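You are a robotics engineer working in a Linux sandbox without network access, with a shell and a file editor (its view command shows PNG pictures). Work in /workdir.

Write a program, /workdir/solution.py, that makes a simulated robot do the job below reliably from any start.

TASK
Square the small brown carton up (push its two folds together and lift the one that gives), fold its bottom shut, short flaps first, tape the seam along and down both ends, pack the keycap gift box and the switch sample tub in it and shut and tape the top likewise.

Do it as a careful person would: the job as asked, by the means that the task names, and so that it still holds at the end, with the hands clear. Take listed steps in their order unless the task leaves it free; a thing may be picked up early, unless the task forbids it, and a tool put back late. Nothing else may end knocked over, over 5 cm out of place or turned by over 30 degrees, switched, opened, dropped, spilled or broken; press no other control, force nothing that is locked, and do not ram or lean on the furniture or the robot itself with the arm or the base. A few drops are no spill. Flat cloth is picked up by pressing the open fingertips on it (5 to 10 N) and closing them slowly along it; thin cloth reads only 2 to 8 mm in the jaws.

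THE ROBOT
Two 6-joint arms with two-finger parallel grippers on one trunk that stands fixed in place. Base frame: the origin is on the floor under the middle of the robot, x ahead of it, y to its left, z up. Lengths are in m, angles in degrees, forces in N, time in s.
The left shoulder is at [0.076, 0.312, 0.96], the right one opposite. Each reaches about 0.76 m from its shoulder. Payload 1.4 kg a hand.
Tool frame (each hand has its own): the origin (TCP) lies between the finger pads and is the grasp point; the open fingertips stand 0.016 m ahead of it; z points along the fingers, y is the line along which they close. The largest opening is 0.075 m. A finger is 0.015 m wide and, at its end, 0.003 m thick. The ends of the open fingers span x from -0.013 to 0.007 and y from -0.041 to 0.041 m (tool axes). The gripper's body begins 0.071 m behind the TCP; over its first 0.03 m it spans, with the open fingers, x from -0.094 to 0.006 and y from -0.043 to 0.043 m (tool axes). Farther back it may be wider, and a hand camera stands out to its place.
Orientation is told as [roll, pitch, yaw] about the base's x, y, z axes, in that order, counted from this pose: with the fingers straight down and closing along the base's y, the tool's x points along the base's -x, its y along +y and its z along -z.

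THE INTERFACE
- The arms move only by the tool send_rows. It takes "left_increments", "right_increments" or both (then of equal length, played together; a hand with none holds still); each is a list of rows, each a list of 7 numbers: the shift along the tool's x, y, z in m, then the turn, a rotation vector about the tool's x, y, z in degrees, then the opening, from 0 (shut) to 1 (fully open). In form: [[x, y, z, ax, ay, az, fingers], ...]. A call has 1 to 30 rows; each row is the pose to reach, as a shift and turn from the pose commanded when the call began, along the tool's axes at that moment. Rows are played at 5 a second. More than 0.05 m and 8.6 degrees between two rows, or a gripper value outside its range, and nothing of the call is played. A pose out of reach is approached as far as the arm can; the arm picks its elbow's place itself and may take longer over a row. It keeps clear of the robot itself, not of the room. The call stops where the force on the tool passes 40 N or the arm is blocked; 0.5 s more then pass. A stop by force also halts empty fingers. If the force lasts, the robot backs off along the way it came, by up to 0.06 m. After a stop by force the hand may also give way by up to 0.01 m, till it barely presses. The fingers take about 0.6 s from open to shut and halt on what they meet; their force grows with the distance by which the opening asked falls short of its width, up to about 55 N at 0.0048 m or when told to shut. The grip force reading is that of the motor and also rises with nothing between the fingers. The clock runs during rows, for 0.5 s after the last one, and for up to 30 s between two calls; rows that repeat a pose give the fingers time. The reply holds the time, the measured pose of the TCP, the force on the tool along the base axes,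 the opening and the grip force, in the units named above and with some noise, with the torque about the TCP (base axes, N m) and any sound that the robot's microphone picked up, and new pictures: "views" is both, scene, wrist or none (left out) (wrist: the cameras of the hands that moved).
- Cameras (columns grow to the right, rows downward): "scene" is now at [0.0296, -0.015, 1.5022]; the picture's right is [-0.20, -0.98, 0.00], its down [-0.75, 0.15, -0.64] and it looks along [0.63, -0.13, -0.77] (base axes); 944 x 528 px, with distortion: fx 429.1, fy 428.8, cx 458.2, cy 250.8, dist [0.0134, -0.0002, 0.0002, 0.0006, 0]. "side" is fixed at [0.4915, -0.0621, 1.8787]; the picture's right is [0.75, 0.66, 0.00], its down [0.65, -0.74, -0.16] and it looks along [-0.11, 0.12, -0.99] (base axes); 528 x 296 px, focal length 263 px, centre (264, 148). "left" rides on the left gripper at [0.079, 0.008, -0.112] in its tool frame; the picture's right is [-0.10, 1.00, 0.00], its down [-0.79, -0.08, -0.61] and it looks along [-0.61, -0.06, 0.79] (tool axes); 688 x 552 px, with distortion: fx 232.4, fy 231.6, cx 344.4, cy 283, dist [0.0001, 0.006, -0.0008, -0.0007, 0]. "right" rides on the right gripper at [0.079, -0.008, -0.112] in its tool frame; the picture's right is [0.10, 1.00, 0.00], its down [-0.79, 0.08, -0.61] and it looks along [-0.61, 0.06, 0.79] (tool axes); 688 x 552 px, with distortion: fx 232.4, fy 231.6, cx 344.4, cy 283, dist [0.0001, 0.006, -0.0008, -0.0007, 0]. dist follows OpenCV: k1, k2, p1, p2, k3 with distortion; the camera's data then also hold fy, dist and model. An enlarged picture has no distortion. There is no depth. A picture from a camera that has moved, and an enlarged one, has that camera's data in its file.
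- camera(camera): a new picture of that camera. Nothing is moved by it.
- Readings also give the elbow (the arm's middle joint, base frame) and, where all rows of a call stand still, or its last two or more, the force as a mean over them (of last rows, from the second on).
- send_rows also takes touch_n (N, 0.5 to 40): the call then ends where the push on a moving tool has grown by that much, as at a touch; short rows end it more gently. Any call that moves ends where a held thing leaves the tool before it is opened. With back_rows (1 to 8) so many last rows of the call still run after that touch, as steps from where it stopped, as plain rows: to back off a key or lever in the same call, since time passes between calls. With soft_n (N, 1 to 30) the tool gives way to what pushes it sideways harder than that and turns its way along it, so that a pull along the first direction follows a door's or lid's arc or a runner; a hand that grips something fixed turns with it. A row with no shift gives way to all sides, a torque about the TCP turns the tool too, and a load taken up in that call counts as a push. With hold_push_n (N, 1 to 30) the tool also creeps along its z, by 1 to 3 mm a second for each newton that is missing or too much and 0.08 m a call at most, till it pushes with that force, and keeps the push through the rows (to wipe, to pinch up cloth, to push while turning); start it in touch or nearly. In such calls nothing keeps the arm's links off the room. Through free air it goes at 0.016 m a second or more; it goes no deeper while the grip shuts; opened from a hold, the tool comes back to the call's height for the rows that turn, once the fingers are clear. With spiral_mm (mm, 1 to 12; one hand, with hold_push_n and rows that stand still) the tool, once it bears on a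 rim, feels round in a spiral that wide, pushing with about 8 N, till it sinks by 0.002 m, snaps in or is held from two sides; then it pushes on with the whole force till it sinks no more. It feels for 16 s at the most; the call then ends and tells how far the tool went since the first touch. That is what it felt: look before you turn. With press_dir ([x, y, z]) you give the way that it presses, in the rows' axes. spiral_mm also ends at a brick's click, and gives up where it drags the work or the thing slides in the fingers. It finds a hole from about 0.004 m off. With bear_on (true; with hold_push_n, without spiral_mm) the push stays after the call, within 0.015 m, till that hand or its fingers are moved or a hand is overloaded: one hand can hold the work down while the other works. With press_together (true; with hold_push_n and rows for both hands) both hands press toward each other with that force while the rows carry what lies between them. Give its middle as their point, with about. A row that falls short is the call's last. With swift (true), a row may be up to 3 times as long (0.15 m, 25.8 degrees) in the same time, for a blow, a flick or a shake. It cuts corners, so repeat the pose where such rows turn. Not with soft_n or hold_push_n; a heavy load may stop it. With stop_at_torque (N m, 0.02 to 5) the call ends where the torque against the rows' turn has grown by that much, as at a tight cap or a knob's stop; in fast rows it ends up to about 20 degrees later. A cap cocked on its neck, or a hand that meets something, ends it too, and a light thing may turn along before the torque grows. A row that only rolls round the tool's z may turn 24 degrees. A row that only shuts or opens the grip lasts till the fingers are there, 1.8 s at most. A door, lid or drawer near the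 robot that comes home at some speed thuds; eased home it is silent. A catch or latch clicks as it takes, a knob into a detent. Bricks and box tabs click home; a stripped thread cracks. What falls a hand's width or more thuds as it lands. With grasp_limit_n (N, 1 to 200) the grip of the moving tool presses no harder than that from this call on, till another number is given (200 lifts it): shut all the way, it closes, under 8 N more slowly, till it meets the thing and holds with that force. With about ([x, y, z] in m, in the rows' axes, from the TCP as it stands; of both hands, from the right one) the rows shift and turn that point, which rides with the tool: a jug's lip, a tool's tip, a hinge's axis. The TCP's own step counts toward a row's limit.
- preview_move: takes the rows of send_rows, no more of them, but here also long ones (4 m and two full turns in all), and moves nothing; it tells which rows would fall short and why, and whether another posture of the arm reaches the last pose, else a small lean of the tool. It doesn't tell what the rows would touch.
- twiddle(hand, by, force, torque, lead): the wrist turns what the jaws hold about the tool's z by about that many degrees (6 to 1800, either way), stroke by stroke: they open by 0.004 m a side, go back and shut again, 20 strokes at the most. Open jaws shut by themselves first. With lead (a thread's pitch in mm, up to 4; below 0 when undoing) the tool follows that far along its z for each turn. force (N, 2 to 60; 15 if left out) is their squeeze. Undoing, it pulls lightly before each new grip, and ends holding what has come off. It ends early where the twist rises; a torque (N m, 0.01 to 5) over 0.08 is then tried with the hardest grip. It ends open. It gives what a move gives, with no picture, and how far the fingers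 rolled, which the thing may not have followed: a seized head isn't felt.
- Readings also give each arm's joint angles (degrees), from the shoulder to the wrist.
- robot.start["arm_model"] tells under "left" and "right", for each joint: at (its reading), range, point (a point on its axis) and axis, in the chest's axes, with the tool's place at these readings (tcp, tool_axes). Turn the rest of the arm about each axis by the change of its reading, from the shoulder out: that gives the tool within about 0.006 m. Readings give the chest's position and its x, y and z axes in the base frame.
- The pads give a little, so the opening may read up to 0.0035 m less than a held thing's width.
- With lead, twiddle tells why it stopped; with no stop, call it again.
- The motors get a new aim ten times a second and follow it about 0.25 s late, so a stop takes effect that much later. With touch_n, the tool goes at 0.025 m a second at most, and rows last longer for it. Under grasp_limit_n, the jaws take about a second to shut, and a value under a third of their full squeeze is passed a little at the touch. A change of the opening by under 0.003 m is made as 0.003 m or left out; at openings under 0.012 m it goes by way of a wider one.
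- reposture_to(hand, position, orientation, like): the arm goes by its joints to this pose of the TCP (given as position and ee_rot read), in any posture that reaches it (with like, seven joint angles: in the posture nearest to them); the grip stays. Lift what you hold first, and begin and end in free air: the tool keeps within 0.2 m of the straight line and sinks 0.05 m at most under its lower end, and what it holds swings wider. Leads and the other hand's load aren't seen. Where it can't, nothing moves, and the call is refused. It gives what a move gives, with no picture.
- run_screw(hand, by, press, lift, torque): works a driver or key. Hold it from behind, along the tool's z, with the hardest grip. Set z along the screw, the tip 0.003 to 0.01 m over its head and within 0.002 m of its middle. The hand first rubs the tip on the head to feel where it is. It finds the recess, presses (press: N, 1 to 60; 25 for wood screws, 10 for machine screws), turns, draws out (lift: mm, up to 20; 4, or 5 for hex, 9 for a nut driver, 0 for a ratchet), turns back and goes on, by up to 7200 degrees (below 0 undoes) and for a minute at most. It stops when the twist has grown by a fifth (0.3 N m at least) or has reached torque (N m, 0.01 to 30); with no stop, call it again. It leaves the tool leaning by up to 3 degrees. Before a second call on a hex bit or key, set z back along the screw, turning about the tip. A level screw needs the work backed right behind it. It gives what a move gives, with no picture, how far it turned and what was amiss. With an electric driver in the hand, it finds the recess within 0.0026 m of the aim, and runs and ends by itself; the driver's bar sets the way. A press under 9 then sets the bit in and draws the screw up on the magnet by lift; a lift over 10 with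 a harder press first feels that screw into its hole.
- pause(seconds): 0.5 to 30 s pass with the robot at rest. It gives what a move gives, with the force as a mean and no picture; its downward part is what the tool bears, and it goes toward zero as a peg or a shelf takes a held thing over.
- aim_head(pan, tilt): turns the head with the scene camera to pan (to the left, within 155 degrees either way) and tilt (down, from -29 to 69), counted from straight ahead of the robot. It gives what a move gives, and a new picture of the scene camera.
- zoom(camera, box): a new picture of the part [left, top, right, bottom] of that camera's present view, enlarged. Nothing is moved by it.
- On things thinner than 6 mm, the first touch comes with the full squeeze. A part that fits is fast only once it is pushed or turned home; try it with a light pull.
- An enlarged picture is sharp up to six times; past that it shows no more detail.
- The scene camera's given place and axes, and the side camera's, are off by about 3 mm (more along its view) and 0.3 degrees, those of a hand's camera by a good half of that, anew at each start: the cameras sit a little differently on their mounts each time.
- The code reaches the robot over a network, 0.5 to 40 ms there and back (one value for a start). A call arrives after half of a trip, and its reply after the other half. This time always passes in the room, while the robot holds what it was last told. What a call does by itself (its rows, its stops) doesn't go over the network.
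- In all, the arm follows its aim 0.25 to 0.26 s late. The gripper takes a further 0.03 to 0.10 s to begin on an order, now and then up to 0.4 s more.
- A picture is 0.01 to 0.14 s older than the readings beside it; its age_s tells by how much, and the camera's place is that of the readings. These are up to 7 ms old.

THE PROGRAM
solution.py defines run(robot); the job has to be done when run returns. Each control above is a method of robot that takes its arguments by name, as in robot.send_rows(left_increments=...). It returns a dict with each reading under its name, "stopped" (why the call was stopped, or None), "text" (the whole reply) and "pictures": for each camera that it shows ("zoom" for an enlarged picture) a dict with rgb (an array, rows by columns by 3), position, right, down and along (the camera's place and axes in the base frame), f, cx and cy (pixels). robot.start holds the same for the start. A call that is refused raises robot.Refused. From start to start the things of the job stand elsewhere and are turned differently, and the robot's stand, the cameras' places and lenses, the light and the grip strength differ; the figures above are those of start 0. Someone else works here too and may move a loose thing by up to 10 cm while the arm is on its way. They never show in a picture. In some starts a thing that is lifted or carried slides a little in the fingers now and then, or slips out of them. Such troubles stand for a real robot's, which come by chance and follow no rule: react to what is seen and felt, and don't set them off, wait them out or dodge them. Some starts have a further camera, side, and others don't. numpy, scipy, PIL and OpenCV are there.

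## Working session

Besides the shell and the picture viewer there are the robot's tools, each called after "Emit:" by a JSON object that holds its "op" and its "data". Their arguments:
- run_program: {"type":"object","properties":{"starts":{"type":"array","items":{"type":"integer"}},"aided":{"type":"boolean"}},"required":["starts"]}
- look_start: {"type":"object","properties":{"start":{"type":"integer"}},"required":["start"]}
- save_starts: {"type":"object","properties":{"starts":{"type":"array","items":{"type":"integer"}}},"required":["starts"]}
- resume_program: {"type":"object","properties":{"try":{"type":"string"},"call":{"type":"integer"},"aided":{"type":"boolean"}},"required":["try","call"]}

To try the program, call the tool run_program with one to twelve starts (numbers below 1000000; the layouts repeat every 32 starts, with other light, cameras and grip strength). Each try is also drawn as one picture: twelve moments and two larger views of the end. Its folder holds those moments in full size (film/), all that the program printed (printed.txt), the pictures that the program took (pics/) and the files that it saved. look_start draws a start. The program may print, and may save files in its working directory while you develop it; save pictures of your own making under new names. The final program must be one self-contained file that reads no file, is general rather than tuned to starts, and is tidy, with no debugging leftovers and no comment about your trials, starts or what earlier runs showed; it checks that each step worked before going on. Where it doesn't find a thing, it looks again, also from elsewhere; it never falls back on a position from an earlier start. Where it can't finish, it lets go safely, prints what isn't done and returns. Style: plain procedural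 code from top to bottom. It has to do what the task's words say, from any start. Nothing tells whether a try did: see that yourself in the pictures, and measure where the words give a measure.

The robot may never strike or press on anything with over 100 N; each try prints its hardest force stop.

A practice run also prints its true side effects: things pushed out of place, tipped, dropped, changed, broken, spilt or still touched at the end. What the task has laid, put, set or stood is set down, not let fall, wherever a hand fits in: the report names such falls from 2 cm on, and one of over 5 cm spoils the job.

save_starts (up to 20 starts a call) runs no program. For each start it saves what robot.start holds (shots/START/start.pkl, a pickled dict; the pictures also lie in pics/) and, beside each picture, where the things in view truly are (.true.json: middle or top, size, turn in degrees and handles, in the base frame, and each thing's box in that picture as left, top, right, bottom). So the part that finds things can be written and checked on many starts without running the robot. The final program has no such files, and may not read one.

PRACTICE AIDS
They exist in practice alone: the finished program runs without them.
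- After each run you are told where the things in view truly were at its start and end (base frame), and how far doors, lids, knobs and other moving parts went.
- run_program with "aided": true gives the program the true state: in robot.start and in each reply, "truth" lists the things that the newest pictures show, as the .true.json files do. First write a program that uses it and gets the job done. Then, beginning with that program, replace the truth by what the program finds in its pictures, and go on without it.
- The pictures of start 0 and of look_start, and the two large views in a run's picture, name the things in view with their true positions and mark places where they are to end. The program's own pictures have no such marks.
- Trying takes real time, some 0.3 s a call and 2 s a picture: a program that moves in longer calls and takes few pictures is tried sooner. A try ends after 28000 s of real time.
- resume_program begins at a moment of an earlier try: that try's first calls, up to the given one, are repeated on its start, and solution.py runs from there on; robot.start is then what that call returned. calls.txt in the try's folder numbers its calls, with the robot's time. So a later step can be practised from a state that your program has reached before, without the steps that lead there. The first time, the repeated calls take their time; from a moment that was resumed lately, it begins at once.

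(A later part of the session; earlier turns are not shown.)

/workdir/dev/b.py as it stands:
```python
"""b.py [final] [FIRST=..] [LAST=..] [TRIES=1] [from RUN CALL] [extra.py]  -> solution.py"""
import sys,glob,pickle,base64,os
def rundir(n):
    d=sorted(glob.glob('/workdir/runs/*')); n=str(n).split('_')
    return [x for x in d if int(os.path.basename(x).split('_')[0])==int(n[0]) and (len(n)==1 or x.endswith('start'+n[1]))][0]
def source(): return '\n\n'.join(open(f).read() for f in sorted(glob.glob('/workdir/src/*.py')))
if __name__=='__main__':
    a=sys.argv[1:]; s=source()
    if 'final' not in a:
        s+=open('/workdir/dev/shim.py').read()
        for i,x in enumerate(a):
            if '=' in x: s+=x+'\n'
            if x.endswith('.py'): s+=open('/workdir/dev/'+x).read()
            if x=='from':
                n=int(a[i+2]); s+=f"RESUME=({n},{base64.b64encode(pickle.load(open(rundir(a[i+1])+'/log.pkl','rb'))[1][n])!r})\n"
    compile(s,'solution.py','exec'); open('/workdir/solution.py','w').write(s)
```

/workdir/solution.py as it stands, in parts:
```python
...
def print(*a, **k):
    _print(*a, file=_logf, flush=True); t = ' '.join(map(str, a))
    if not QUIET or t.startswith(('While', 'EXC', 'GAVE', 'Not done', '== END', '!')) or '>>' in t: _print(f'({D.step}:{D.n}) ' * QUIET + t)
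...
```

```bash
cd /workdir; sed -n 1,372p src/c_steps.py
```

```text
# ---------------------------------------------------------------- looking round

ITEMS = ('gift box', 'tub')


def survey():
    """Finds the table's edge and the four things, and learns from the flat carton how far off each arm is."""
    park(*HANDS)
    S.head = call('aim_head', pan=-10, tilt=58)['pictures']['scene']
    before = scene_picture(vec(0.42, -0.17, TABLE), 0.62)
    S.edge = table_edge(before)
    flat = dict(shear=2, lying=True, sealed=False, far=0, left=0, near=0, right=0)
    searches = {'carton': (SimpleNamespace(x=0.45, y=-0.17, yaw=0, **flat), (0.17, 0.25), 36),
                'gift box': (SimpleNamespace(x=0.48, y=0.12, yaw=0), (0.25, 0.28), 88),
                'tub': (SimpleNamespace(x=0.48, y=0.12, yaw=0), (0.25, 0.28), 0),
                'gun': (SimpleNamespace(x=0.53, y=-0.5, yaw=5, side=1), (0.18, 0.2), 32)}
    picture = studied(before)
    S.things = {name: fit(picture, name, *search) for name, search in searches.items()}
    for name, thing in S.things.items():
        if not plain_to_see(name, thing):
            find(name)
    views = {hand: [] for hand in HANDS}
    for hand in HANDS:
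        for pose in viewpoints(hand):
            travel(hand, pose)
            views[hand].append(wrist_picture(hand))
        park(hand)
    carton = S.things['carton']
    check(apart(carton, find('carton')) < 0.005, 'the carton has been moved')
    for hand in HANDS:
        S.error[hand] = np.zeros(14)
        check(solve_error(hand, views[hand], before) > 0.35, f"the {hand} camera's pictures do not match the scene camera's")


def work_place():
    """Where the carton stands while its short flaps are folded and while it is packed."""
    far = np.interp(S.edge, [0.28, 0.38], [0, 1])
    return dict(x=np.clip(0.41, S.edge + 0.08, S.edge + 0.175), y=-0.02 + 0.05 * far, yaw=10 + 10 * far)


def taping_place():
    """The seam runs aslant there, so that the tape gun passes between the leaflet stands, the robot and the left arm."""
    far = np.interp(S.edge, [0.235, 0.335], [0, 1])
    return dict(x=np.clip(0.44, S.edge + 0.095, S.edge + 0.178), y=-0.16 + 0.05 * far, yaw=38 + 14 * far)


def clearance(hand, pose, but=()):
    arm = balls(hand, pose, laden=False)
    return min(gap_to_block(arm, *block) for block in blocks(but))


def shut_on(hand, what, force, least, most):
    set_jaws(hand, 0, grasp_limit_n=force)
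    S.least[hand] = least
    check(least < jaws(hand) < most, f'the {hand} hand has no hold of {what}')


def holds(hand):
    return S.held[hand] is not None and jaws(hand) > S.least[hand]


def take_along(hand, name, points):
    """Notes that the hand now carries a thing, given by balls round it."""
    p, R, _ = aim_of(hand)
    S.held[hand], S.load[hand] = name, [(*(R.T @ (ball[:3] - p)), ball[3]) for ball in points]


def release(hand, opening):
    S.held[hand], S.load[hand] = None, []
    set_jaws(hand, opening)


def lower(hand, most):
    """Lowers the hand till what it holds stands firm, which shows in the hand staying behind."""
    start, lags = aim_of(hand), []
    for drop in np.arange(0.005, most, 0.005):
        move({hand: [shifted(start, -drop * UP)]})
        lags.append(tool(hand)[0][2] - aim_of(hand)[0][2])
        if len(lags) > 1 and lags[-1] - lags[-2] > 0.002 and lags[-1] > 0.005:
            move({hand: [shifted(start, (lags[-1] - drop - 0.001) * UP)]})
            return
    raise Trouble('nothing bears what is being set down')


def corners_of(name):
    middle, yaw, half = block_of(name)
    return [np.r_[middle + rz(yaw) @ (half * (2 * np.array(signs) - 1)), 0] for signs in np.ndindex(2, 2, 2)]


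# ---------------------------------------------------------------- the gift box and the tub

def item_grip(name, thing, turn, lean=0, tilt=0):
    R = rz(thing.yaw + turn) @ ry(lean) @ rx(tilt) @ FINGERS_DOWN
    return at(thing, TABLE + SIZE[name][2] - 0.012 + 0.035 * abs(sin(tilt))), R, 1


def best_grip(name, thing, leans, tilts, present=()):
    """The most upright grip from above that the left hand can reach, or rather its present one: worth, turn, lean and tilt."""
    options = [(turn, lean, tilt) for turn in range(0, 360, 15 if name == 'tub' else 180) for lean in leans for tilt in tilts]
    worth = []
    for option in options:
        grip = item_grip(name, thing, *option)
        poses = grip, raised('left', grip, 0.06)
        spare = margin('left', *poses)
        room = min(clearance('left', pose, but=[name]) for pose in poses) if spare > 3 else 0
        worth.append(min(spare, 12) - 0.2 * abs(option[1]) - 0.6 * abs(option[2]) + 8 * (option == tuple(present)) - 100 * (room < 0.004))
    return max(worth), *options[np.argmax(worth)]


def pick_up(name, leans, tilts):
    """Takes an item with the left hand, which closes in on it by its own camera; gives the lean of the grip."""
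    aimed, style = False, ()
    for _ in range(6):
        thing = S.things[name]
        worth, *style = best_grip(name, thing, leans, tilts, style)
        check(worth > -50, f'the {name} is out of reach')
        travel('left', raised('left', item_grip(name, thing, *style), 0.06 if aimed else 0.08))
        seen = sighting(name, 'left') or find(name)
        S.things[name] = changed(seen, yaw=thing.yaw + wrap(seen.yaw - thing.yaw, 180))
        there = apart(seen, thing) < 0.01 and abs(S.things[name].yaw - thing.yaw) < 6
        if there and aimed:
            break
        aimed = there
    else:
        raise Trouble(f'the {name} does not stay in its place')
    grip = item_grip(name, S.things[name], *style)
    move({'left': [raised('left', grip, 0.045), grip]}, step=0.015, touch_n=20)
    shut_on('left', f'the {name}', 10, 0.045, 0.058)
    take_along('left', name, corners_of(name))
    S.taken_at = shifted(grip, opening=0)
    move({'left': [raised('left', S.taken_at, 0.055)]}, step=0.015)
    check(holds('left'), f'the {name} has slipped out')
    return style[1]


def put_down(name, place):
    travel('left', raised('left', place, 0.055), but=[name])
    move({'left': [shifted(place, 0.012 * UP)]}, step=0.015)
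    move({'left': [place]}, step=0.005)
    release('left', 1)
    move({'left': [raised('left', shifted(place, opening=1), 0.06)]})


def squaring_place():
    return dict(x=max(0.43, S.edge + 0.09), y=max(-0.16, S.things['gun'].y + 0.31), yaw=0)


def right_side(name):
    return min(corner[1] for corner in corners_of(name))


def handy(name):
    return right_side(name) > max(0.205, squaring_place()['y'] + 0.33) and best_grip(name, S.things[name], (0,), (0,))[0] > 8


def set_aside(name):
    """Moves an item to the best place that the hand can reach in the way that it has taken it."""
    find(name)
    lean = pick_up(name, range(-55, 11, 5), (0,) if name == 'tub' else range(-24, 25, 6))
    neighbours = [block_of(neighbour) for neighbour in S.things if neighbour != name]
    spots = [SimpleNamespace(x=x, y=y, yaw=0) for y in np.arange(0.265, 0.05, -0.025)
             for x in np.arange(S.edge + SIZE[name][0] / 2, min(0.565, S.edge + 0.25), 0.005)]

    def worth(spot):
        body = np.array([(spot.x + k * (SIZE[name][0] - 0.05) / 2, spot.y, TABLE + 0.02, 0.027) for k in (-1, 0, 1)])
        gap = min(0.035, *(gap_to_block(body, *block) for block in neighbours))
        return 10 * gap - 2 * (gap < 0.008) + (spot.y > 0.23) - abs(spot.x - max(0.34, S.edge + 0.06) - 0.12 * (name == 'tub')) + spot.y

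    spot = next((spot for spot in sorted(spots, key=worth, reverse=True) if best_grip(name, spot, (lean,), (0,))[0] > -50), None)
    check(spot, f'there is no place for the {name}')
    put_down(name, shifted(item_grip(name, spot, *best_grip(name, spot, (lean,), (0,))[1:]), opening=0))
    S.things[name] = spot
    S.things[name] = sighting(name, 'left') or find(name)
    check(apart(S.things[name], spot) < 0.03, f'the {name} is not where it was set down')


def make_room():
    """Sets the gift box and the tub aside, where they are out of the way and easy to take."""
    for name in 2 * sorted(ITEMS, key=lambda name: -S.things[name].y):
        S.things[name] = sighting(name) or S.things[name]
        if not handy(name):
            set_aside(name)
            stand_by('left')
    check(min(map(right_side, ITEMS)) > 0.18, "an item is still in the carton's way")


# ---------------------------------------------------------------- squaring the carton up

def slid_to(place, near, turn):
    """The flat or shut carton once it is near enough to a place; two fingertips on its top slide it, and it trails them a little."""
    carton = find('carton')
    if apart(carton, place) < near and abs(carton.yaw - place.yaw) < turn:
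        return carton
    goal = changed(carton, x=place.x, y=place.y, yaw=place.yaw)
    top, spread = (TABLE + 0.012, vec(0, 0.12, 0)) if carton.lying else (hinge(carton, 'far')[0][2] + 0.002, vec(0.04, 0.08, 0))
    over = 1.05 if carton.lying else 1.2

    def on_top(hand, k, up=0, force=0):
        Y = rz(carton.yaw + k * (goal.yaw - carton.yaw))
        tip = (1 - k) * at(carton, top + up) + k * at(goal, top + up) + SIDE[hand] * Y @ spread
        out = heading(bearing(tip - shoulder(hand)))
        R = leaned(hand, tip, axes(0.3 * (out - SIDE[hand] * Y[:, 1]) - UP, -out), 14)
        return fingertips(hand, tip - 0.005 * R[:, 0], R, -force * UP)

    for hand in HANDS:
        travel(hand, on_top(hand, 0, 0.03))
    check_unmoved('carton')
    move({hand: [on_top(hand, 0, 0, 4)] for hand in HANDS}, step=0.006)
    move({hand: [on_top(hand, k, 0, 4) for k in np.linspace(0, over, 12)] for hand in HANDS}, step=0.008, turn=3)
    move({hand: [on_top(hand, over, 0.04)] for hand in HANDS}, step=0.01)
    S.things['carton'] = goal
    stand_by(*HANDS)
    return find('carton')


def fold_line(carton):
    """Of a lying carton: the middle of its left lower crease, and the way along its lower wall."""
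    right = -heading(carton.yaw + 90)
    return at(carton, TABLE) - (0.11 + 0.075 * cos(carton.shear)) * right, right


def rising_fold(crease, right, shear):
    """Where the right fold is when the walls have opened so far."""
    return crease + (0.22 + 0.15 * cos(shear)) * right + (BOARD + 0.15 * sin(shear)) * UP


def anchor(crease, yaw, shear, push=0, press=0):
    """The shut left fingertips on the table, as a stop for the left fold."""
    right = -heading(yaw + 90)
    R = leaned('left', crease, rpy(-np.interp(shear, [70, 105], [33, 52]), 0, yaw))
    return fingertips('left', crease - 0.007 * right, R, push * right - press * UP)


def crack_open(carton, push, height):
    """The left fingers stand against the left fold; the right ones push the right fold toward it and lift it."""
    crease, right = fold_line(carton)
    start = crease + 0.39 * right

    def stop(force):
        return anchor(crease, carton.yaw, 0, 0.9 * force, 8 + 0.4 * force)

    def pusher(tip, force=0 * UP):
        return fingertips('right', tip, leaned('right', tip, rpy(16, 0, carton.yaw)), force)

    def lifter(shear, force, back=0):
        return pusher(rising_fold(felt, right, shear) + back * right, -force * right)

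    travel('left', anchor(crease + 0.05 * UP, carton.yaw, 0))
    travel('right', pusher(start + 0.05 * UP))
    check_unmoved('carton')
    move({'left': [anchor(crease + 0.015 * UP, carton.yaw, 0)], 'right': [pusher(start + 0.015 * UP)]})
    move({'left': [anchor(crease - 0.003 * UP, carton.yaw, 0), stop(0)], 'right': [pusher(start), pusher(start, -1.5 * UP)]}, step=0.005)
    # The right fingertips feel where the table is, and where the fold is once the carton lies against the left ones.
    level = (tip_of('right')[2] - TABLE) * UP
    move({'left': [stop(4)], 'right': [pusher(crease + 0.356 * right + level + 0.003 * UP)]}, step=0.005)
    felt = crease + level + ((tip_of('right') - crease) @ right - 0.371) * right
    move({'left': [stop(0), stop(0), stop(4), stop(6), stop(push), stop(push), stop(8), stop(8)],
          'right': [lifter(0, 0, 0.01), lifter(height, 0, 0.008), lifter(height, 4), lifter(5.4, 7), lifter(5.4, push), lifter(13, push),
                    lifter(24, 8), lifter(30, 8)]}, step=0.005)
    S.things['carton'] = sighting('carton', turn=4, shear=(2, 45)) or carton
    check(S.things['carton'].shear > 10, 'the fold did not give')
    move({'right': [lifter(shear, np.interp(shear, [30, 55], [8, 4])) for shear in range(33, 58, 3)]
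          + [lifter(shear, 2, np.interp(shear, [10, 30], [0.03, 0])) for shear in range(52, 7, -4)]})
    move({'left': [anchor(crease + 0.04 * UP - 0.008 * right, carton.yaw, 0)],
          'right': [raised('right', shifted(aim_of('right'), 0.02 * right), 0.06)]})
    S.things['carton'] = changed(S.things['carton'], shear=16)


def fork(crease, yaw, shear, up=None, back=0, press=None):
    """The open right jaws astride the right fold."""
    right = -heading(yaw + 90)
    up = np.interp(shear, [17, 40, 60, 95, 112], [0.002, 0.006, 0.006, 0.001, 0]) if up is None else up
    press = np.interp(shear, [95, 110, 130], [0, 4, 3]) if press is None else press
    push = np.interp(shear, [15, 45, 70, 110, 130], [7, 6, 2, 1.5, 0]) * (back == 0)
    wall = max(shear, 75)
    lower = rising_fold(crease, right, shear) + BOARD * UP + (0.003 * sin(wall) + back) * right
    lower -= (0.075 * sin(15) - up) * (UP + right * cos(wall) / sin(wall))
    tip = lower - 0.0375 * (cos(15) * right - sin(15) * UP)
    R = leaned('right', tip, rz(yaw) @ rx(15) @ ry(-np.interp(shear, [15, 80], [3, 20])) @ FINGERS_DOWN)
    return fingertips('right', tip, R, -push * right - press * UP, 1)


def open_out(carton, hold):
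    """Raises the right fold and bends the walls past square, so that they spring back to it."""
    crease, right = fold_line(carton)
    shears, pushed = np.arange(carton.shear, 110, 2.4), crease - 0.003 * right
    ready = fork(crease, carton.yaw, carton.shear, back=0.015)
    travel('left', anchor(crease + 0.04 * UP - 0.008 * right, carton.yaw, carton.shear))
    travel('right', raised('right', ready, 0.05))
    move({'left': [anchor(crease + up * UP, carton.yaw, carton.shear, 0, press) for up, press in ((0.01, 0), (-0.003, 0), (0, 6))],
          'right': [shifted(ready, 0.01 * UP), ready, ready]}, step=0.008)
    ways = {'left': [anchor(crease, carton.yaw, shear, np.interp(shear, [15, 45, 70], [6, 5, 2]), np.interp(shear, [45, 80], [10, 4]))
                     for shear in shears],
            'right': [fork(pushed, carton.yaw, shear) for shear in shears]}
    move({hand: ways[hand][:1] for hand in HANDS}, step=0.004)
    send(ways)
    move({'left': [anchor(crease - 0.02 * right + 0.03 * UP, carton.yaw, 110), anchor(crease - 0.15 * right + 0.11 * UP, carton.yaw, 70)]})
    send({'right': [fork(pushed, carton.yaw, shear) for shear in range(112, 141, 2)]})
    call('pause', seconds=hold)
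    send({'right': [fork(pushed, carton.yaw, shear, np.interp(shear, [90, 115], [0.008, 0])) for shear in range(138, 70, -3)]})
    move({'right': [raised('right', shifted(aim_of('right'), 0.02 * right), 0.05)]})
    x, y, _ = crease + 0.11 * right
    S.things['carton'] = changed(carton, x=x, y=y, shear=88)


def square_up():
    carton = find('carton', shear=(2, 100))
    if carton.shear < 10:
        crack_open(slid_to(SimpleNamespace(**squaring_place()), 0.025, 6), 18 + 2 * S.tries, (1.1, 1.6, 0.7, 1.3)[S.tries])
        carton = find('carton', shear=(2, 60))
        check(carton.shear > 10, 'the carton fell flat again')
    if carton.shear < 87:
        open_out(carton, 6 + 8 * S.tries)
    stand_by(*HANDS)
    check(abs(find('carton', shear=(2, 110)).shear - 90) < 4.5, 'the carton is not square')


# ---------------------------------------------------------------- moving the carton by a long flap

def on_flap(crease, M, slant, opening=0):
    """The left jaws, slanting, on a long flap; M has the flap's normal as x and the way from its crease to its edge as z."""
    z = -M @ vec(0, sin(slant), cos(slant))
    return crease + M @ vec(0, 0.0003 * slant, 0.04), axes(z, np.cross(M[:, 0], z)), opening


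def stand_up():
    """Takes the lying carton by its upper flap and stands it with that end up."""
    if S.tries and not recognise(*(changed(S.things['carton'], lying=lying) for lying in (True, False))).lying:
        return
    make_room()
    carton = find('carton', far=(-20, 20))
    goal = changed(carton, **work_place(), lying=False, far=0, near=0)
    start, end = hinge(carton, 'far')[0], hinge(goal, 'far')[0]

    def plan(slant, bend):
        M = rz(carton.yaw) @ ry(bend - 90)
        grip = on_flap(start + 0.001 * UP, M, slant, 0.2)
        astride = shifted(grip, min(0, 0.024 - FLAP * sin(bend)) * M[:, 0], opening=1)
        swing = []
        for k in np.linspace(0, 1, 9):
            M = rz(carton.yaw + k * (goal.yaw - carton.yaw)) @ ry((1 - k) * (bend - 90))
            lowest = min((M @ vec(x, 0, z))[2] for x in (0, -0.15) for z in (TABLE - end[2], FLAP))
            x, y, _ = start + k * (end - start)
            swing.append(on_flap(vec(x, y, TABLE + 0.05 - lowest), M, slant))
        return [shifted(astride, 0.018 * UP, 0.075), shifted(astride, back=0.055), astride, grip, *swing,
                *(on_flap(end + up * UP, rz(goal.yaw) @ ry(angle), slant) for up, angle in ((0.035, 0), (0, 18)))]

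    def worth(style):
        poses = plan(*style)
        room = min(clearance('left', pose, but=S.things) for pose in poses[:5])
        return min(12, margin('left', *poses)) + 1000 * min(room, 0.02) - 0.05 * style[0] - 0.15 * style[1]

    poses = plan(*max(itertools.product(range(30, 51, 5), range(10, 40, 4)), key=worth))
    stand_by('right')
    travel('left', poses[0])
    check_unmoved('carton')
    move({'left': poses[1:3]}, step=0.02)
    send({'left': [shifted(poses[2], k * (poses[3][0] - poses[2][0]), opening=1 - 0.85 * k) for k in np.linspace(0.2, 1, 5)]})
    shut_on('left', 'the flap', 20, 0.001, 0.025)
    take_along('left', 'carton', corners_of('carton'))
    move({'left': poses[4:-1]}, step=0.02)
    check(holds('left'), 'the flap has slipped out')
    S.things['carton'] = goal
    lower('left', 0.06)
    # The carton's weight has bent the flap inward, where it would be in the short flaps' way.
    p, R, _ = aim_of('left')
    bent, free = ((end + Q @ (p - end), Q @ R, 0) for Q in (turn_by(angle * heading(goal.yaw + 90)) for angle in (18, 3)))
    move({'left': [bent]}, turn=4)
    release('left', 0.5)
    move({'left': [shifted(free, opening=0.8), shifted(free, back=0.075, opening=0.8)]})
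    stand_by('left')
```

```bash
cd /workdir; sed -n '1,276p;317,420p' src/d_tape.py
```

```text
# ---------------------------------------------------------------- the tape gun

# The grip for taping, in the gun's axes: the hand's camera is toward the roller.
GUN_GRIP, GUN_HAND = vec(-0.045, -0.0175, 0), rpy(0, -20, 0) @ rz(180)
GUN_WEIGHT, GUN_BALANCE = 3.6, vec(0.035, -0.003, 0)


def gun_pose(roller, G, force=0 * UP, weight=GUN_WEIGHT):
    """The right hand's pose that has the roller here, pushing with this force; G has the gun's axes."""
    return loaded('right', (roller + G @ (GUN_GRIP - ROLLER), G @ GUN_HAND, 0),
                  (weight * UP, roller + G @ (GUN_BALANCE - ROLLER)), (force, roller))


def on_gun(gun, point):
    return at(gun, TABLE + SIZE['gun'][2] / 2) + rz(gun.yaw) @ (point * vec(1, gun.side, 1))


def gun_at(roll, yaw, side=1):
    x, y, _ = roll - rz(yaw) @ (ROLL * vec(1, side, 1))
    return SimpleNamespace(x=x, y=y, yaw=yaw, side=side)


def on_handle(gun, back, lean, turn):
    """A grip so far back on the lying gun's handle, and leaning along it."""
    return on_gun(gun, vec(-back, -0.0175, -0.003)), rpy(0, lean, gun.yaw) @ rz(turn), 0.6


def taping_grip(gun):
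    return on_gun(gun, GUN_GRIP), rz(gun.yaw) @ GUN_HAND, 0.6


def ease_of(grip):
    """The least of the joints' margin (degrees) and of the arm's distance (mm) from the carton and the stands' upper parts."""
    arm = balls('right', grip)
    return min(margin('right', grip, shifted(grip, 0.08 * UP)), *(1000 * gap_to_block(arm, *block) for block in blocks(['gun'])[3:]))


def grip_gun(grip, force=200):
    """Takes hold of the lying gun's handle, once the hand's camera has shown that it is still there."""
    gun = S.things['gun']

    def in_place(seen, shift, turn):
        return np.linalg.norm(on_gun(seen, ROLL) - on_gun(gun, ROLL)) < shift and abs(wrap(seen.yaw - gun.yaw)) < turn

    for up in (0.07, 0.055):
        travel('right', shifted(grip, up * UP))
        if not in_place(sighting('gun', 'right') or sighting('gun') or gun, 0.025, 20):
            stand_by('right')
            check(in_place(find('gun'), 0.012, 5), 'the tape gun has been moved')
            travel('right', shifted(grip, 0.055 * UP))
            break
    move({'right': [grip]}, step=0.015, touch_n=20)
    shut_on('right', 'the tape gun', force, 0.014, 0.026)
    S.gun_home = S.gun_home or gun


def leave_gun():
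    release('right', 0.6)
    move({'right': [shifted(aim_of('right'), back=0.07)]})


def steering(gun, goal):
    """The stages of the gun's way to the goal, as far as one grip can slide it, and that grip's style."""
    start, end = on_gun(gun, ROLL), on_gun(goal, ROLL)
    stages = [gun_at(start + k * (end - start), gun.yaw + k * wrap(goal.yaw - gun.yaw), gun.side) for k in np.linspace(0, 1, 12)]
    styles = [(0.07 + 0.055 * k * k, -28 - 22 * k, 0) for k in np.linspace(0, 1, 11)] + [(0.1, 0, 0)] + [(0.1, lean, 180) for lean in (-15, 5, 25)]

    def worth(style):
        eases = [min(8, ease_of(on_handle(stage, *style))) for stage in stages]
        count = next((i for i, ease in enumerate(eases) if ease < 0.5), len(eases))
        return count, min(eases[:count], default=0)

    style = max(styles, key=worth)
    return stages[:worth(style)[0]], style


def draw_gun_near(gun, goal):
    """Takes the handle of a gun that lies far out between slanting jaws, and draws it some way toward the goal."""
    handle = on_gun(gun, vec(-0.075, -0.0175, 0.009))
    axis, pull = unit(np.cross(handle - shoulder('right'), UP)), 0.13 * unit(at(goal, handle[2]) - handle)

    def worth(grip):
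        return min(5, ease_of(grip), margin('right', shifted(grip, pull), shifted(grip, pull, 0.08)))

    grip = max(((handle, turn_by(lean * axis) @ rpy(0, 0, gun.yaw + turn), 1) for lean in range(0, 66, 5) for turn in (0, 180)), key=worth)
    check(worth(grip) > 0, 'the tape gun lies out of reach')
    travel('right', shifted(grip, back=0.08))
    move({'right': [grip]}, step=0.012, touch_n=20)
    shut_on('right', 'the tape gun', 10, 0.014, 0.05)
    move({'right': [shifted(grip, pull, opening=0)]}, step=0.012)
    release('right', 1)
    move({'right': [shifted(grip, pull, 0.08)]})


def turn_gun_over(gun):
    """Lifts the gun by its handle till it hangs, turns it round and lays it down on its other side."""
    def arc(gun, lean, turn):
        foot, R, _ = on_handle(gun, 0.1, lean, turn)
        rise = at(gun, TABLE + 0.275) - foot
        return [raised('right', (foot + (1 - cos(a)) * rise * vec(1, 1, 0), R, 0), sin(a) * rise[2]) for a in range(0, 91, 10)]

    grip_gun(on_handle(gun, 0.1, 0, 0), 15)
    S.things['gun'] = goal = gun_at(on_gun(gun, ROLL), gun.yaw)
    move({'right': arc(gun, 0, 0)}, step=0.015)
    move({'right': [arc(goal, 0, turn)[-1] for turn in range(0, 181, 20)]}, turn=5)
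    call('pause', seconds=2)
    shut_on('right', 'the tape gun', 200, 0.014, 0.026)
    move({'right': arc(goal, -22, 180)[::-1]}, step=0.012, turn=4)
    leave_gun()


def gun_place(side=1):
    """Where the gun lies ready, turned so that the hand can take it the way it is used, or can turn it over."""
    roll = vec(min(0.5, S.edge + 0.19), max(-0.52, on_gun(S.gun_home or S.things['gun'], ROLL)[1]), 0)
    yaw = max(range(30, 100, 5), key=lambda yaw: min(16, ease_of(taping_grip(gun_at(roll, yaw)))))
    return gun_at(roll, yaw) if side > 0 else gun_at(vec(roll[0], -0.46, 0), 55, -1)


def bring_gun(place):
    """Slides the gun to a place by its handle; one that has fallen may have to be drawn near and turned over first."""
    for _ in range(6):
        gun = find('gun')
        goal = place if gun.side > 0 else gun_place(-1)
        stages, style = steering(gun, goal)
        if apart(gun, goal) < 0.025 and abs(wrap(gun.yaw - goal.yaw)) < 12:
            if gun.side > 0:
                return
            turn_gun_over(gun)
        elif len(stages) > 1:
            grip_gun(on_handle(gun, *style))
            grips = [shifted(on_handle(stage, *style), opening=0) for stage in stages]
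            move({'right': [shifted(grip, 0.003 * UP) for grip in grips[:-1]] + grips[-1:]})
            S.things['gun'] = stages[-1]
            leave_gun()
        else:
            draw_gun_near(gun, goal)
        stand_by('right')
    raise Trouble('the tape gun does not come along')


def ready_gun():
    gun = find('gun')
    if gun.side < 0 or ease_of(taping_grip(gun)) < 7 or apart(gun, gun_place()) > 0.12:
        bring_gun(gun_place())


def put_gun_back():
    bring_gun(S.gun_home)


def hub_in_hand():
    """How far the right hand's camera sees the hub of the held gun's roll from its proper place, in the gun's axes."""
    picture, (p, R) = corrected('right', wrist_picture('right')), tool('right')
    G = R @ GUN_HAND.T
    hub = p + G @ (ROLL + 0.026 * UP - GUN_GRIP)
    grid = ground(np.arange(-0.06, 0.03, 0.0003), np.arange(-0.05, 0.05, 0.0003)) * vec(1, 1, 0)
    teal = cv2.remap(np.float32(picture['rgb'] @ vec(-1, 1, 0)), np.float32(project(picture, hub + grid @ G.T)), None, cv2.INTER_LINEAR)
    _, patches = cv2.connectedComponents(np.uint8(cv2.GaussianBlur(teal, (0, 0), 1.5) > 0.4 * np.percentile(teal, 75)))
    check(patches[200, 167], 'the tape gun has slipped in the hand')
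    least, most = (end(grid[patches == patches[200, 167]], axis=0) for end in (np.min, np.max))
    radius, eye = (most[1] - least[1]) / 2, G.T @ (picture['position'] - hub)
    return eye + 0.0368 / radius * (least + vec(radius, radius, 0) - eye)


def take_gun():
    gun = find('gun')
    grip_gun(taping_grip(gun))
    S.hub = hub_in_hand()
    body = [(ROLLER + z * UP, 0.013) for z in (-0.018, 0.018)] + [(ROLL + 0.03 * heading(a), 0.027) for a in range(0, 360, 60)]
    body += [(vec(x, -0.0175, 0), 0.015) for x in (-0.14, -0.1)]
    take_along('right', 'gun', [np.r_[on_gun(gun, point), radius] for point, radius in body])
    move({'right': [gun_pose(on_gun(gun, ROLLER) + 0.08 * UP, rz(gun.yaw))]}, step=0.015)


def roller_slip():
    """How far the roller is from its proper place in the hand, given that the gun sags by turning between the pads."""
    hub = hub_in_hand()
    sag = (hub - S.hub)[2] / (ROLL - GUN_GRIP)[0]
    check(abs(sag) < 0.2 and abs(hub[0]) < 0.02, 'the tape gun has slipped in the hand')
    return vec(hub[0] + 0.026 * sag, 0, S.hub[2] + sag * (ROLLER - GUN_GRIP)[0])


def lay_gun_down():
    gun = S.things['gun']
    roller, G = on_gun(gun, ROLLER), rz(gun.yaw)
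    travel('right', gun_pose(roller + 0.08 * UP, G), but=['gun'])
    move({'right': [gun_pose(roller + 0.012 * UP, G)]}, step=0.015)
    move({'right': [gun_pose(roller, G, weight=0)]}, step=0.004)
    leave_gun()


def tape_seam(carton):
    """Rolls the tape up the right end, along the seam and down the left end, and cuts it there."""
    Q, top = rz(carton.yaw + 90), at(carton, hinge(carton, 'far')[0][2] + 0.002)
    end, bias, slip = 0.1255, np.zeros(3), np.zeros(3)

    def pose(x, z, tilt, force=(0, 0)):
        G = Q @ ry(tilt) @ np.array([[0, -1, 0], [0, 0, 1], [-1, 0, 0]])
        return gun_pose(top + Q @ (vec(x, 0, z) + bias) - G @ slip, G, Q @ vec(force[0], 0, force[1]))

    def roll_to(x, z, tilt, force=(0, 0), tries=1, near=0.005):
        """Brings the roller to x along the seam and z above the top, making up for what it trails; gives its true z."""
        free = vec(force[0] == 0, 1, force[1] == 0)
        for _ in range(tries):
            move({'right': [pose(x, z, tilt, force)]}, step=0.006, turn=3)
            p, R = tool('right')
            roller = Q.T @ (p + R @ GUN_HAND.T @ (ROLLER + slip - GUN_GRIP) - top)
            miss = free * (vec(x, 0, z) - roller)
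            bias[:] = np.clip(bias + 0.6 * miss, -0.03, 0.03) * (0.5 + 0.5 * free)
            if abs(miss).max() < near:
                break
        return roller[2]

    def tape_came(where):
        check('rip' in S.heard, f'no tape was laid {where}')
        S.heard = ''

    travel('right', pose(-end - 0.012, 0.03, 8), but=['gun'])
    slip = roller_slip()
    roll_to(-end - 0.012, 0.02, 5)
    roll_to(-end - 0.012, -0.055, 2, tries=2)
    S.heard = ''
    roll_to(-end, -0.055, 0, (5, 0))
    roll_to(-end, -0.02, 0, (5, 0))
    roll_to(-end, -0.012, 0, (1.2, 0))
    tape_came('on the first end')
    roll_to(-end, 0.014, 0, (0.6, 0), tries=4)
    roll_to(-0.1, 0.012, 0, (0, -0.7), tries=3, near=0.008)
    for x in (-0.085, -0.04, 0):
        roll_to(x, 0.012, 0, (0, -6))
    tape_came('on the seam')
    S.tape = 'begun'
    move({'left': [astride_seam(carton, 0.5, 0.012), shifted(astride_seam(carton, 0.3, 0.03), 0.03 * Q[:, 0])]}, step=0.01)
    travel('left', beside_seam(carton, 0.025), but=['gun'])
    move({'left': [beside_seam(carton, 0, 14)]}, step=0.008)
    seen, slip = sighting('carton', turn=4) or carton, roller_slip()
    if apart(seen, carton) < 0.012:
        top = at(seen, top[2])
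    level = np.median([roll_to(x, 0.012, tilt, (0, -6)) for x, tilt in ((0.04, 15), (0.07, 35), (0.09, 48))]) + 0.001
    roll_to(0.106, 0.012, 50, (0, -6), tries=2, near=0.004)
    roll_to(0.108, 0.012, 50, (0, -2))
    tape_came("on the seam's second half")
    check(any(roll_to(end + beyond, 0, 50, (-0.5, -0.5)) < level - 0.005 for beyond in np.arange(0, 0.03, 0.005)), 'the roller does not get over the end')
    roll_to(end, level - 0.02, 50, (-1.5, 0), tries=3, near=0.003)
    # The tape rips off the roll once for each 2 cm; tilting the gun back then brings its blade onto the tape.
    for z in (level - 0.02, -0.03, -0.048, -0.058, -0.068):
        roll_to(end, z, 49, (-5, 0))
        if z < -0.04 and S.heard.count('rip') > 2:
            break
    laid, S.heard, tilt = 'rip' in S.heard, '', 47
    while laid and tilt > (35 if 'snap' in S.heard else 29):
        tilt -= 6
        roll_to(end, z - 0.01, tilt, (-5, 0))
    roll_to(end + 0.015, z - 0.01, tilt)
    move({'right': [pose(end + 0.018, -0.04, 40), pose(end + 0.018, 0.05, 35)]}, step=0.015)
    move({'left': [beside_seam(carton, 0.05)]}, step=0.01)
    check(laid, 'no tape was laid on the second end')
    check('snap' in S.heard, 'the tape was not cut')
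    S.tape = 'cut'


def check_tape(carton):
    """The whole seam, and the left end below it, have to be of a deeper colour than the card beside them."""
    top = at(carton, hinge(carton, 'far')[0][2] + 0.002)
    picture = scene_picture(top, 0.3)
    depth = colours(picture, 1.5)[..., 1:].sum(axis=2)

    def contrast(start, end):
        lines = np.array([np.linspace((x, *start), (x, *end), 21) for x in (-0.045, -0.005, 0.005, 0.045)])
        values = depth[lookup(depth, project(picture, top + lines @ rz(carton.yaw).T))]
        return values[1:3] - np.median(values[::3])

    check(np.percentile(contrast((-0.1, 0), (0.1, 0)), 15) > 0.22, 'the tape does not lie along the seam')
    check(contrast((0.1136, -0.027), (0.1136, -0.037)).mean() > 0.045 or S.tries > 1, 'the tape does not reach down the end')


    for hand in HANDS:
        travel(hand, on_end(hand, start + 0.02 * UP, carton.yaw, 0.04))
    check_unmoved('carton')
    move({hand: [on_end(hand, start, carton.yaw, 0.012)] for hand in HANDS}, step=0.02)
    gap = 0
    for _ in range(5):
        move({hand: [on_end(hand, start, carton.yaw, gap, 0, 8)] for hand in HANDS}, step=0.005)
        gap += (outside := slack(start, carton.yaw, 0))
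        if outside > -0.002:
            break
    check(gap > -0.015, 'the fingertips do not meet the carton')
    carry(*((start + vec(k, k, k**0.8) * (high - start), carton.yaw + k * (goal.yaw - carton.yaw), 55 * k) for k in np.linspace(0, 1, 8)))
    call('pause', seconds=2)
    pivot = high
    if slack(high, goal.yaw, 55) > -0.006:
        pivot = end
        carry(*((end + vec(k, k, k**0.7) * (high - end), goal.yaw, 55) for k in np.linspace(1, 0, 6)))
    move({hand: [on_end(hand, pivot, goal.yaw, 0.012, 55), on_end(hand, pivot + 0.03 * UP, goal.yaw, 0.05, 55)] for hand in HANDS}, step=0.008)
    x, y, _ = end + 0.01 * heading(goal.yaw)
    S.things['carton'] = lying = changed(goal, x=x, y=y, lying=True, sealed=True, shear=90, **dict.fromkeys(FLAPS, 0))
    stand_by(*HANDS)
    check(recognise(goal, lying).lying, 'the carton has not swung round')


# ---------------------------------------------------------------- packing

def open_carton():
    return find('carton', **dict.fromkeys(FLAPS, (-20, 20)))


def way_inside(carton, name, spot, lean, dodge=0):
    """Poses that take an item down to a spot of the carton's floor; the hand leans to pass between the flaps, and dodges what is inside."""
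    place = at(carton, TABLE + 2 * BOARD + SIZE[name][2] - 0.012 + 0.026 * abs(sin(lean))) + rz(carton.yaw) @ spot

    def plan(turn):
        R = turn_by(-lean * heading(carton.yaw + 90)) @ rpy(0, 0, carton.yaw + turn)
        points = {back: place - back * R[:, 2] + dodge * (back < 0.04) * heading(carton.yaw) for back in (0.19, 0.12, 0.05, 0.03, 0.01, 0)}
        return [(p, leaned('left', p + 0.016 * R[:, 2], R, 10 + 40 * back), 0) for back, p in points.items()]

    return max(plan(90), plan(-90), key=lambda poses: margin('left', *poses))


def leave_inside(way):
    release('left', 0.82)
    move({'left': [shifted(pose, opening=0.82) for pose in way[-3::-1]]}, step=0.015)
    stand_by('left')


def pack(name, spot, lean, dodge=0):
    drag_to(work_place())
    carton = open_carton()
    upright = (0, -4, 4), (0,) if name == 'tub' else (0, -4, 4)
    if best_grip(name, find(name), *upright)[0] < -50:
        set_aside(name)
    pick_up(name, *upright)
    way = way_inside(carton, name, spot, lean, dodge)
    travel('left', way[0], but=[name])
    check_unmoved('carton')
    move({'left': way[1:-1]}, step=0.012)
    move({'left': way[-1:]}, step=0.004)
    check(holds('left'), f'the {name} has slipped out')
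    check(tool('left')[0][2] < way[-1][0][2] + 0.01, f'the {name} does not go down')
    del S.things[name]
    leave_inside(way)


def pack_gift_box():
    """The gift box has to lie midway between the end walls, or a short flap can't swing past it."""
    spot = vec(0.035, 0.001, 0)
    if 'gift box' in S.things:
        pack('gift box', spot, 12)
    for shifts in range(3):
        carton = open_carton()
        x, y, _ = at(carton, 0) + rz(carton.yaw) @ spot
        box = seen_inside(carton, 'gift box', SimpleNamespace(x=x, y=y, yaw=carton.yaw + 90))
        check(box or S.tries > 1, 'the gift box is not to be seen in the carton')
        short, miss, _ = vec(x - box.x, y - box.y, 0) @ rz(carton.yaw) if box else 0 * UP
        if short < 0.005 and abs(miss) < 0.0035 + 0.001 * shifts or shifts + S.tries > 2:
            return
        way = [shifted(pose, opening=0.9) for pose in way_inside(carton, 'gift box', spot + vec(min(0.003, 0.001 - short), 0, 0), 12)]
        travel('left', way[0])
        move({'left': way[1:-3]}, step=0.015)
        move({'left': way[-3:]}, step=0.006, touch_n=20)
        shut_on('left', 'the gift box', 10, 0.045, 0.06)
        way = way_inside(carton, 'gift box', spot + vec(0.002, np.clip(miss, -0.012, 0.012), 0), 12)
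        move({'left': [shifted(way[-1], 0.004 * UP), way[-1]]}, step=0.003)
        leave_inside(way)


def pack_tub():
    if 'tub' in S.things:
        pack('tub', vec(-0.028 - 0.003 * S.tries, 0, 0), -3, -0.006)
```

```bash
cd /workdir/dev; python3 b.py final; cd ..; wc solution.py; python3 - <<'EOF'
import ast,re,collections
s=open('/workdir/solution.py').read(); t=ast.parse(s)
names=[n.name for n in t.body if isinstance(n,(ast.FunctionDef,ast.ClassDef))]
for n in t.body:
    if isinstance(n,ast.Assign):
        names+= [x.id for tg in n.targets for x in ast.walk(tg) if isinstance(x,ast.Name)]
loads=collections.Counter(x.id for x in ast.walk(t) if isinstance(x,ast.Name) and isinstance(x.ctx,ast.Load))
print('unused',[n for n in names if not loads[n]])
print('dups',[n for n,c in collections.Counter(names).items() if c>1])
for f in ast.walk(t):
    if isinstance(f,ast.FunctionDef):
        st={x.id for x in ast.walk(f) if isinstance(x,ast.Name) and isinstance(x.ctx,ast.Store)}|{a.arg for a in f.args.args}
        ld={x.id for x in ast.walk(f) if isinstance(x,ast.Name) and isinstance(x.ctx,ast.Load)}
        u=st-ld-{'_'}
        if u: print(f.name,u)
print(max(map(len,s.split('\n'))), sum(len(l)>140 for l in s.split('\n')))
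print(re.findall(r'open\(|truth|imwrite|pickle|print\(.*',s))
EOF
cp solution.py tmp/final_108.py
```

```text
 1863 11985 89157 solution.py
unused ['run']
dups []
154 6
['open(', 'open(', "print(f'While letting go: {trouble}.')", "print(f'While {words}: {trouble}.')", "print('Not done: ' + ', '.join(words for words, _ in STEPS[done:]) + '.')", "print('The carton is packed and taped shut.')"]
```

Emit:
{"op": "run_program", "data": {"starts": [130,131,132,133,134,135,136,137,138,139,140,141]}}

```text
start 130: the program ran to its end; ended at 752 s after 398 calls; force stops 0; side effects: none; picture: runs/108_start130/film.png
truly, at the start (base frame, m): small brown carton middle [0.405, -0.025, 0.742], turned -90.0 degrees; keycap gift box middle [0.365, 0.177, 0.758], turned -178.0 degrees; small brown carton inside top [0.36, -0.025, 0.818], turned -90.0 degrees; switch sample tub middle [0.477, 0.259, 0.761], turned 26.0 degrees; folded green t-shirt middle [0.386, 0.564, 0.77], turned -89.0 degrees; small brown carton back bottom flap middle [0.316, -0.175, 0.751], turned to 0.0 degrees (shut 90.0, open 0.0); folded green t-shirt middle [0.383, 0.555, 0.75], turned -91.0 degrees; small brown carton front bottom flap middle [0.316, -0.025, 0.742], turned to 0.0 degrees (shut 90.0, open 0.0); small brown carton left bottom flap middle [0.32, 0.01, 0.748], turned to 0.0 degrees (shut 90.0, open 0.0); small brown carton back wall middle [0.405, -0.175, 0.751], turned to 178.0 degrees (shut 90.0, open 0.0); small brown carton left wall middle [0.405, 0.01, 0.748], turned to 2.0 degrees (shut 90.0, open 0.0); small brown carton back top flap middle [0.494, -0.175, 0.751], turned to 0.0 degrees (shut 90.0, open 0.0); small brown carton front top flap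 middle [0.494, -0.025, 0.742], turned to 0.0 degrees (shut 90.0, open 0.0); small brown carton left top flap middle [0.49, 0.01, 0.748], turned to 0.0 degrees (shut 90.0, open 0.0); macro pad leaflet middle [0.671, -0.15, 0.873], turned 90.0 degrees; teal tape gun middle [0.444, -0.441, 0.769], turned 10.0 degrees
truly, at the end (base frame, m): small brown carton middle [0.496, -0.01, 0.792], turned -79.0 degrees; keycap gift box middle [0.457, -0.02, 0.765], turned 101.0 degrees; small brown carton inside top [0.421, -0.025, 0.748], turned -79.0 degrees; switch sample tub middle [0.568, 0.338, 0.763], turned -100.0 degrees; folded green t-shirt middle [0.386, 0.564, 0.77], turned -89.0 degrees; folded green t-shirt middle [0.383, 0.555, 0.75], turned -91.0 degrees; small brown carton left top flap middle [0.399, 0.082, 0.877], turned to -1.2 degrees (shut 90.0, open 0.0); teal tape gun middle [0.411, -0.454, 0.769], turned 40.0 degrees; small brown carton left wall middle [0.399, 0.081, 0.792], turned to 87.6 degrees (shut 90.0, open 0.0); mould leaflet middle [0.671, 0.41, 0.873], turned 90.0 degrees
truly, parts that move: small brown carton back bottom flap turns from 90 (shut) to 0 (open) degrees: 0 at the start, -23.2 to 90.4 on the way, 90.3 at the end; small brown carton front bottom flap turns from 90 (shut) to 0 (open) degrees: 0 at the start, -4 to 90.4 on the way, 90.3 at the end; small brown carton left bottom flap turns from 90 (shut) to 0 (open) degrees: 0 at the start, 0 to 151.9 on the way, 90 at the end; small brown carton back wall turns from 90 (shut) to 0 (open) degrees: 178 at the start, 45 to 178 on the way, 92.4 at the end; small brown carton left wall turns from 90 (shut) to 0 (open) degrees: 2 at the start, 2 to 135 on the way, 87.6 at the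 end; small brown carton back top flap turns from 90 (shut) to 0 (open) degrees: 0 at the start, -2.3 to 7.5 on the way, 1.2 at the end; small brown carton front top flap turns from 90 (shut) to 0 (open) degrees: 0 at the start, -5.2 to 5.3 on the way, -1.4 at the end; small brown carton left top flap turns from 90 (shut) to 0 (open) degrees: 0 at the start, -1.9 to 0 on the way, -1.2 at the end
While packing the tub: a move was stopped (stopped in row 9 (left hand): the held thing left the tool; the commanded pose is now the measured one).
While packing the tub: the tub is not to be seen.
While packing the tub: the tub is not to be seen.
While packing the tub: the tub is not to be seen.
Not done: packing the tub, folding the top's short flaps, turning the carton for taping, shutting and taping the top, putting the tape gun back.

start 131: the program ran to its end; ended at 1000 s after 513 calls; force stops 0; side effects: none; picture: runs/108_start131/film.png
truly, at the start (base frame, m): small brown carton middle [0.407, -0.033, 0.742], turned -95.0 degrees; keycap gift box middle [0.382, 0.204, 0.758], turned -169.0 degrees; small brown carton inside top [0.363, -0.029, 0.818], turned -95.0 degrees; switch sample tub middle [0.513, 0.301, 0.761], turned 41.0 degrees; small brown carton back bottom flap middle [0.306, -0.175, 0.751], turned to 0.0 degrees (shut 90.0, open 0.0); small brown carton front bottom flap middle [0.319, -0.026, 0.742], turned to 0.0 degrees (shut 90.0, open 0.0); small brown carton left bottom flap middle [0.326, 0.009, 0.748], turned to 0.0 degrees (shut 90.0, open 0.0); small brown carton back wall middle [0.394, -0.183, 0.751], turned to 178.0 degrees (shut 90.0, open 0.0); small brown carton left wall middle [0.41, 0.002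, 0.748], turned to 2.0 degrees (shut 90.0, open 0.0); small brown carton back top flap middle [0.483, -0.19, 0.751], turned to 0.0 degrees (shut 90.0, open 0.0); small brown carton front top flap middle [0.496, -0.041, 0.742], turned to 0.0 degrees (shut 90.0, open 0.0); small brown carton left top flap middle [0.495, -0.006, 0.748], turned to 0.0 degrees (shut 90.0, open 0.0); folded green t-shirt middle [0.386, 0.564, 0.77], turned -89.0 degrees; folded green t-shirt middle [0.383, 0.555, 0.75], turned -91.0 degrees; macro pad leaflet middle [0.671, -0.15, 0.873], turned 90.0 degrees; teal tape gun middle [0.473, -0.458, 0.769], turned -2.0 degrees
truly, at the end (base frame, m): small brown carton middle [0.481, -0.114, 0.792], turned -52.0 degrees; keycap gift box middle [0.453, -0.134, 0.765], turned 132.0 degrees; small brown carton inside top [0.42, -0.161, 0.748], turned -52.0 degrees; switch sample tub middle [0.399, -0.177, 0.765], turned -85.0 degrees; folded green t-shirt middle [0.386, 0.564, 0.77], turned -89.0 degrees; small brown carton back top flap middle [0.393, -0.19, 0.843], turned to 90.3 degrees (shut 90.0, open 0.0); folded green t-shirt middle [0.383, 0.555, 0.75], turned -91.0 degrees; teal tape gun middle [0.467, -0.454, 0.769], turned -2.0 degrees; small brown carton back wall middle [0.363, -0.214, 0.792], turned to 92.6 degrees (shut 90.0, open 0.0); small brown carton right top flap middle [0.466, -0.223, 0.838], turned to 91.4 degrees (shut 90.0, open 0.0); small brown carton right wall middle [0.491, -0.252, 0.792], turned to 87.4 degrees (shut 90.0, open 0.0); small brown carton front top flap middle [0.45, -0.138, 0.843], turned to 90.4 degrees (shut 90.0, open 0.0); small brown carton back bottom flap middle [0.393, -0.19, 0.742],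 turned to 90.0 degrees (shut 90.0, open 0.0); small brown carton left top flap middle [0.378, -0.105, 0.837], turned to 93.0 degrees (shut 90.0, open 0.0); small brown carton left wall middle [0.353, -0.076, 0.792], turned to 87.4 degrees (shut 90.0, open 0.0); mould leaflet middle [0.674, 0.409, 0.873], turned 91.0 degrees
truly, parts that move: small brown carton back bottom flap turns from 90 (shut) to 0 (open) degrees: 0 at the start, -22.8 to 90.4 on the way, 90 at the end; small brown carton front bottom flap turns from 90 (shut) to 0 (open) degrees: 0 at the start, -6.2 to 90.4 on the way, 90 at the end; small brown carton left bottom flap turns from 90 (shut) to 0 (open) degrees: 0 at the start, 0 to 152.7 on the way, 89.7 at the end; small brown carton back wall turns from 90 (shut) to 0 (open) degrees: 178 at the start, 45 to 178 on the way, 92.6 at the end; small brown carton left wall turns from 90 (shut) to 0 (open) degrees: 2 at the start, 2 to 135 on the way, 87.4 at the end; small brown carton back top flap turns from 90 (shut) to 0 (open) degrees: 0 at the start, -1.2 to 90.4 on the way, 90.3 at the end; small brown carton front top flap turns from 90 (shut) to 0 (open) degrees: 0 at the start, -6.7 to 90.4 on the way, 90.4 at the end; small brown carton left top flap turns from 90 (shut) to 0 (open) degrees: 0 at the start, 0 to 154 on the way, 93 at the end
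While packing the gift box: the left hand has no hold of the gift box.
The carton is packed and taped shut.

start 132: the program ran to its end; ended at 988 s after 517 calls; force stops 0; side effects: none; picture: runs/108_start132/film.png
truly, at the start (base frame, m): small brown carton middle [0.505, -0.025, 0.742], turned -90.0 degrees; keycap gift box middle [0.535, 0.191, 0.758], turned -68.0 degrees; small brown carton inside top [0.46, -0.025, 0.818], turned -90.0 degrees; switch sample tub middle [0.437, 0.147, 0.761], turned -105.0 degrees; small brown carton back bottom flap middle [0.416, -0.175, 0.751], turned to 0.0 degrees (shut 90.0, open 0.0); small brown carton front bottom flap middle [0.416, -0.025, 0.742], turned to 0.0 degrees (shut 90.0, open 0.0); small brown carton left bottom flap middle [0.42, 0.01, 0.748], turned to 0.0 degrees (shut 90.0, open 0.0); folded green t-shirt middle [0.486, 0.564, 0.77], turned -89.0 degrees; folded green t-shirt middle [0.483, 0.555, 0.75], turned -91.0 degrees; small brown carton back wall middle [0.505, -0.175, 0.751], turned to 178.0 degrees (shut 90.0, open 0.0); small brown carton left wall middle [0.505, 0.01, 0.748], turned to 2.0 degrees (shut 90.0, open 0.0); small brown carton back top flap middle [0.594, -0.175, 0.751], turned to 0.0 degrees (shut 90.0, open 0.0); small brown carton left top flap middle [0.59, 0.01, 0.748], turned to 0.0 degrees (shut 90.0, open 0.0); small brown carton front top flap middle [0.594, -0.025, 0.742], turned to 0.0 degrees (shut 90.0, open 0.0)
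truly, at the end (base frame, m): small brown carton middle [0.494, -0.044, 0.792], turned -37.0 degrees; keycap gift box middle [0.473, -0.069, 0.765], turned -39.0 degrees; small brown carton inside top [0.447, -0.105, 0.748], turned -37.0 degrees; switch sample tub middle [0.433, -0.125, 0.765], turned -139.0 degrees; folded green t-shirt middle [0.486, 0.564, 0.77], turned -89.0 degrees; folded green t-shirt middle [0.483, 0.555, 0.75], turned -91.0 degrees; small brown carton back wall middle [0.405, -0.17, 0.792], turned to 92.6 degrees (shut 90.0, open 0.0); small brown carton back top flap middle [0.429, -0.139, 0.843], turned to 90.3 degrees (shut 90.0, open 0.0); teal tape gun middle [0.535, -0.44, 0.769], turned 9.0 degrees; small brown carton right top flap middle [0.507, -0.153, 0.838], turned to 91.5 degrees (shut 90.0, open 0.0); small brown carton right wall middle [0.538, -0.175, 0.792], turned to 87.4 degrees (shut 90.0, open 0.0); small brown carton left top flap middle [0.392, -0.061, 0.837], turned to 93.1 degrees (shut 90.0, open 0.0); small brown carton back bottom flap middle [0.429, -0.139, 0.742], turned to 90.0 degrees (shut 90.0, open 0.0); small brown carton front top flap middle [0.471, -0.074, 0.843], turned to 90.4 degrees (shut 90.0, open 0.0); small brown carton left wall middle [0.361, -0.039, 0.792], turned to 87.4 degrees (shut 90.0, open 0.0)
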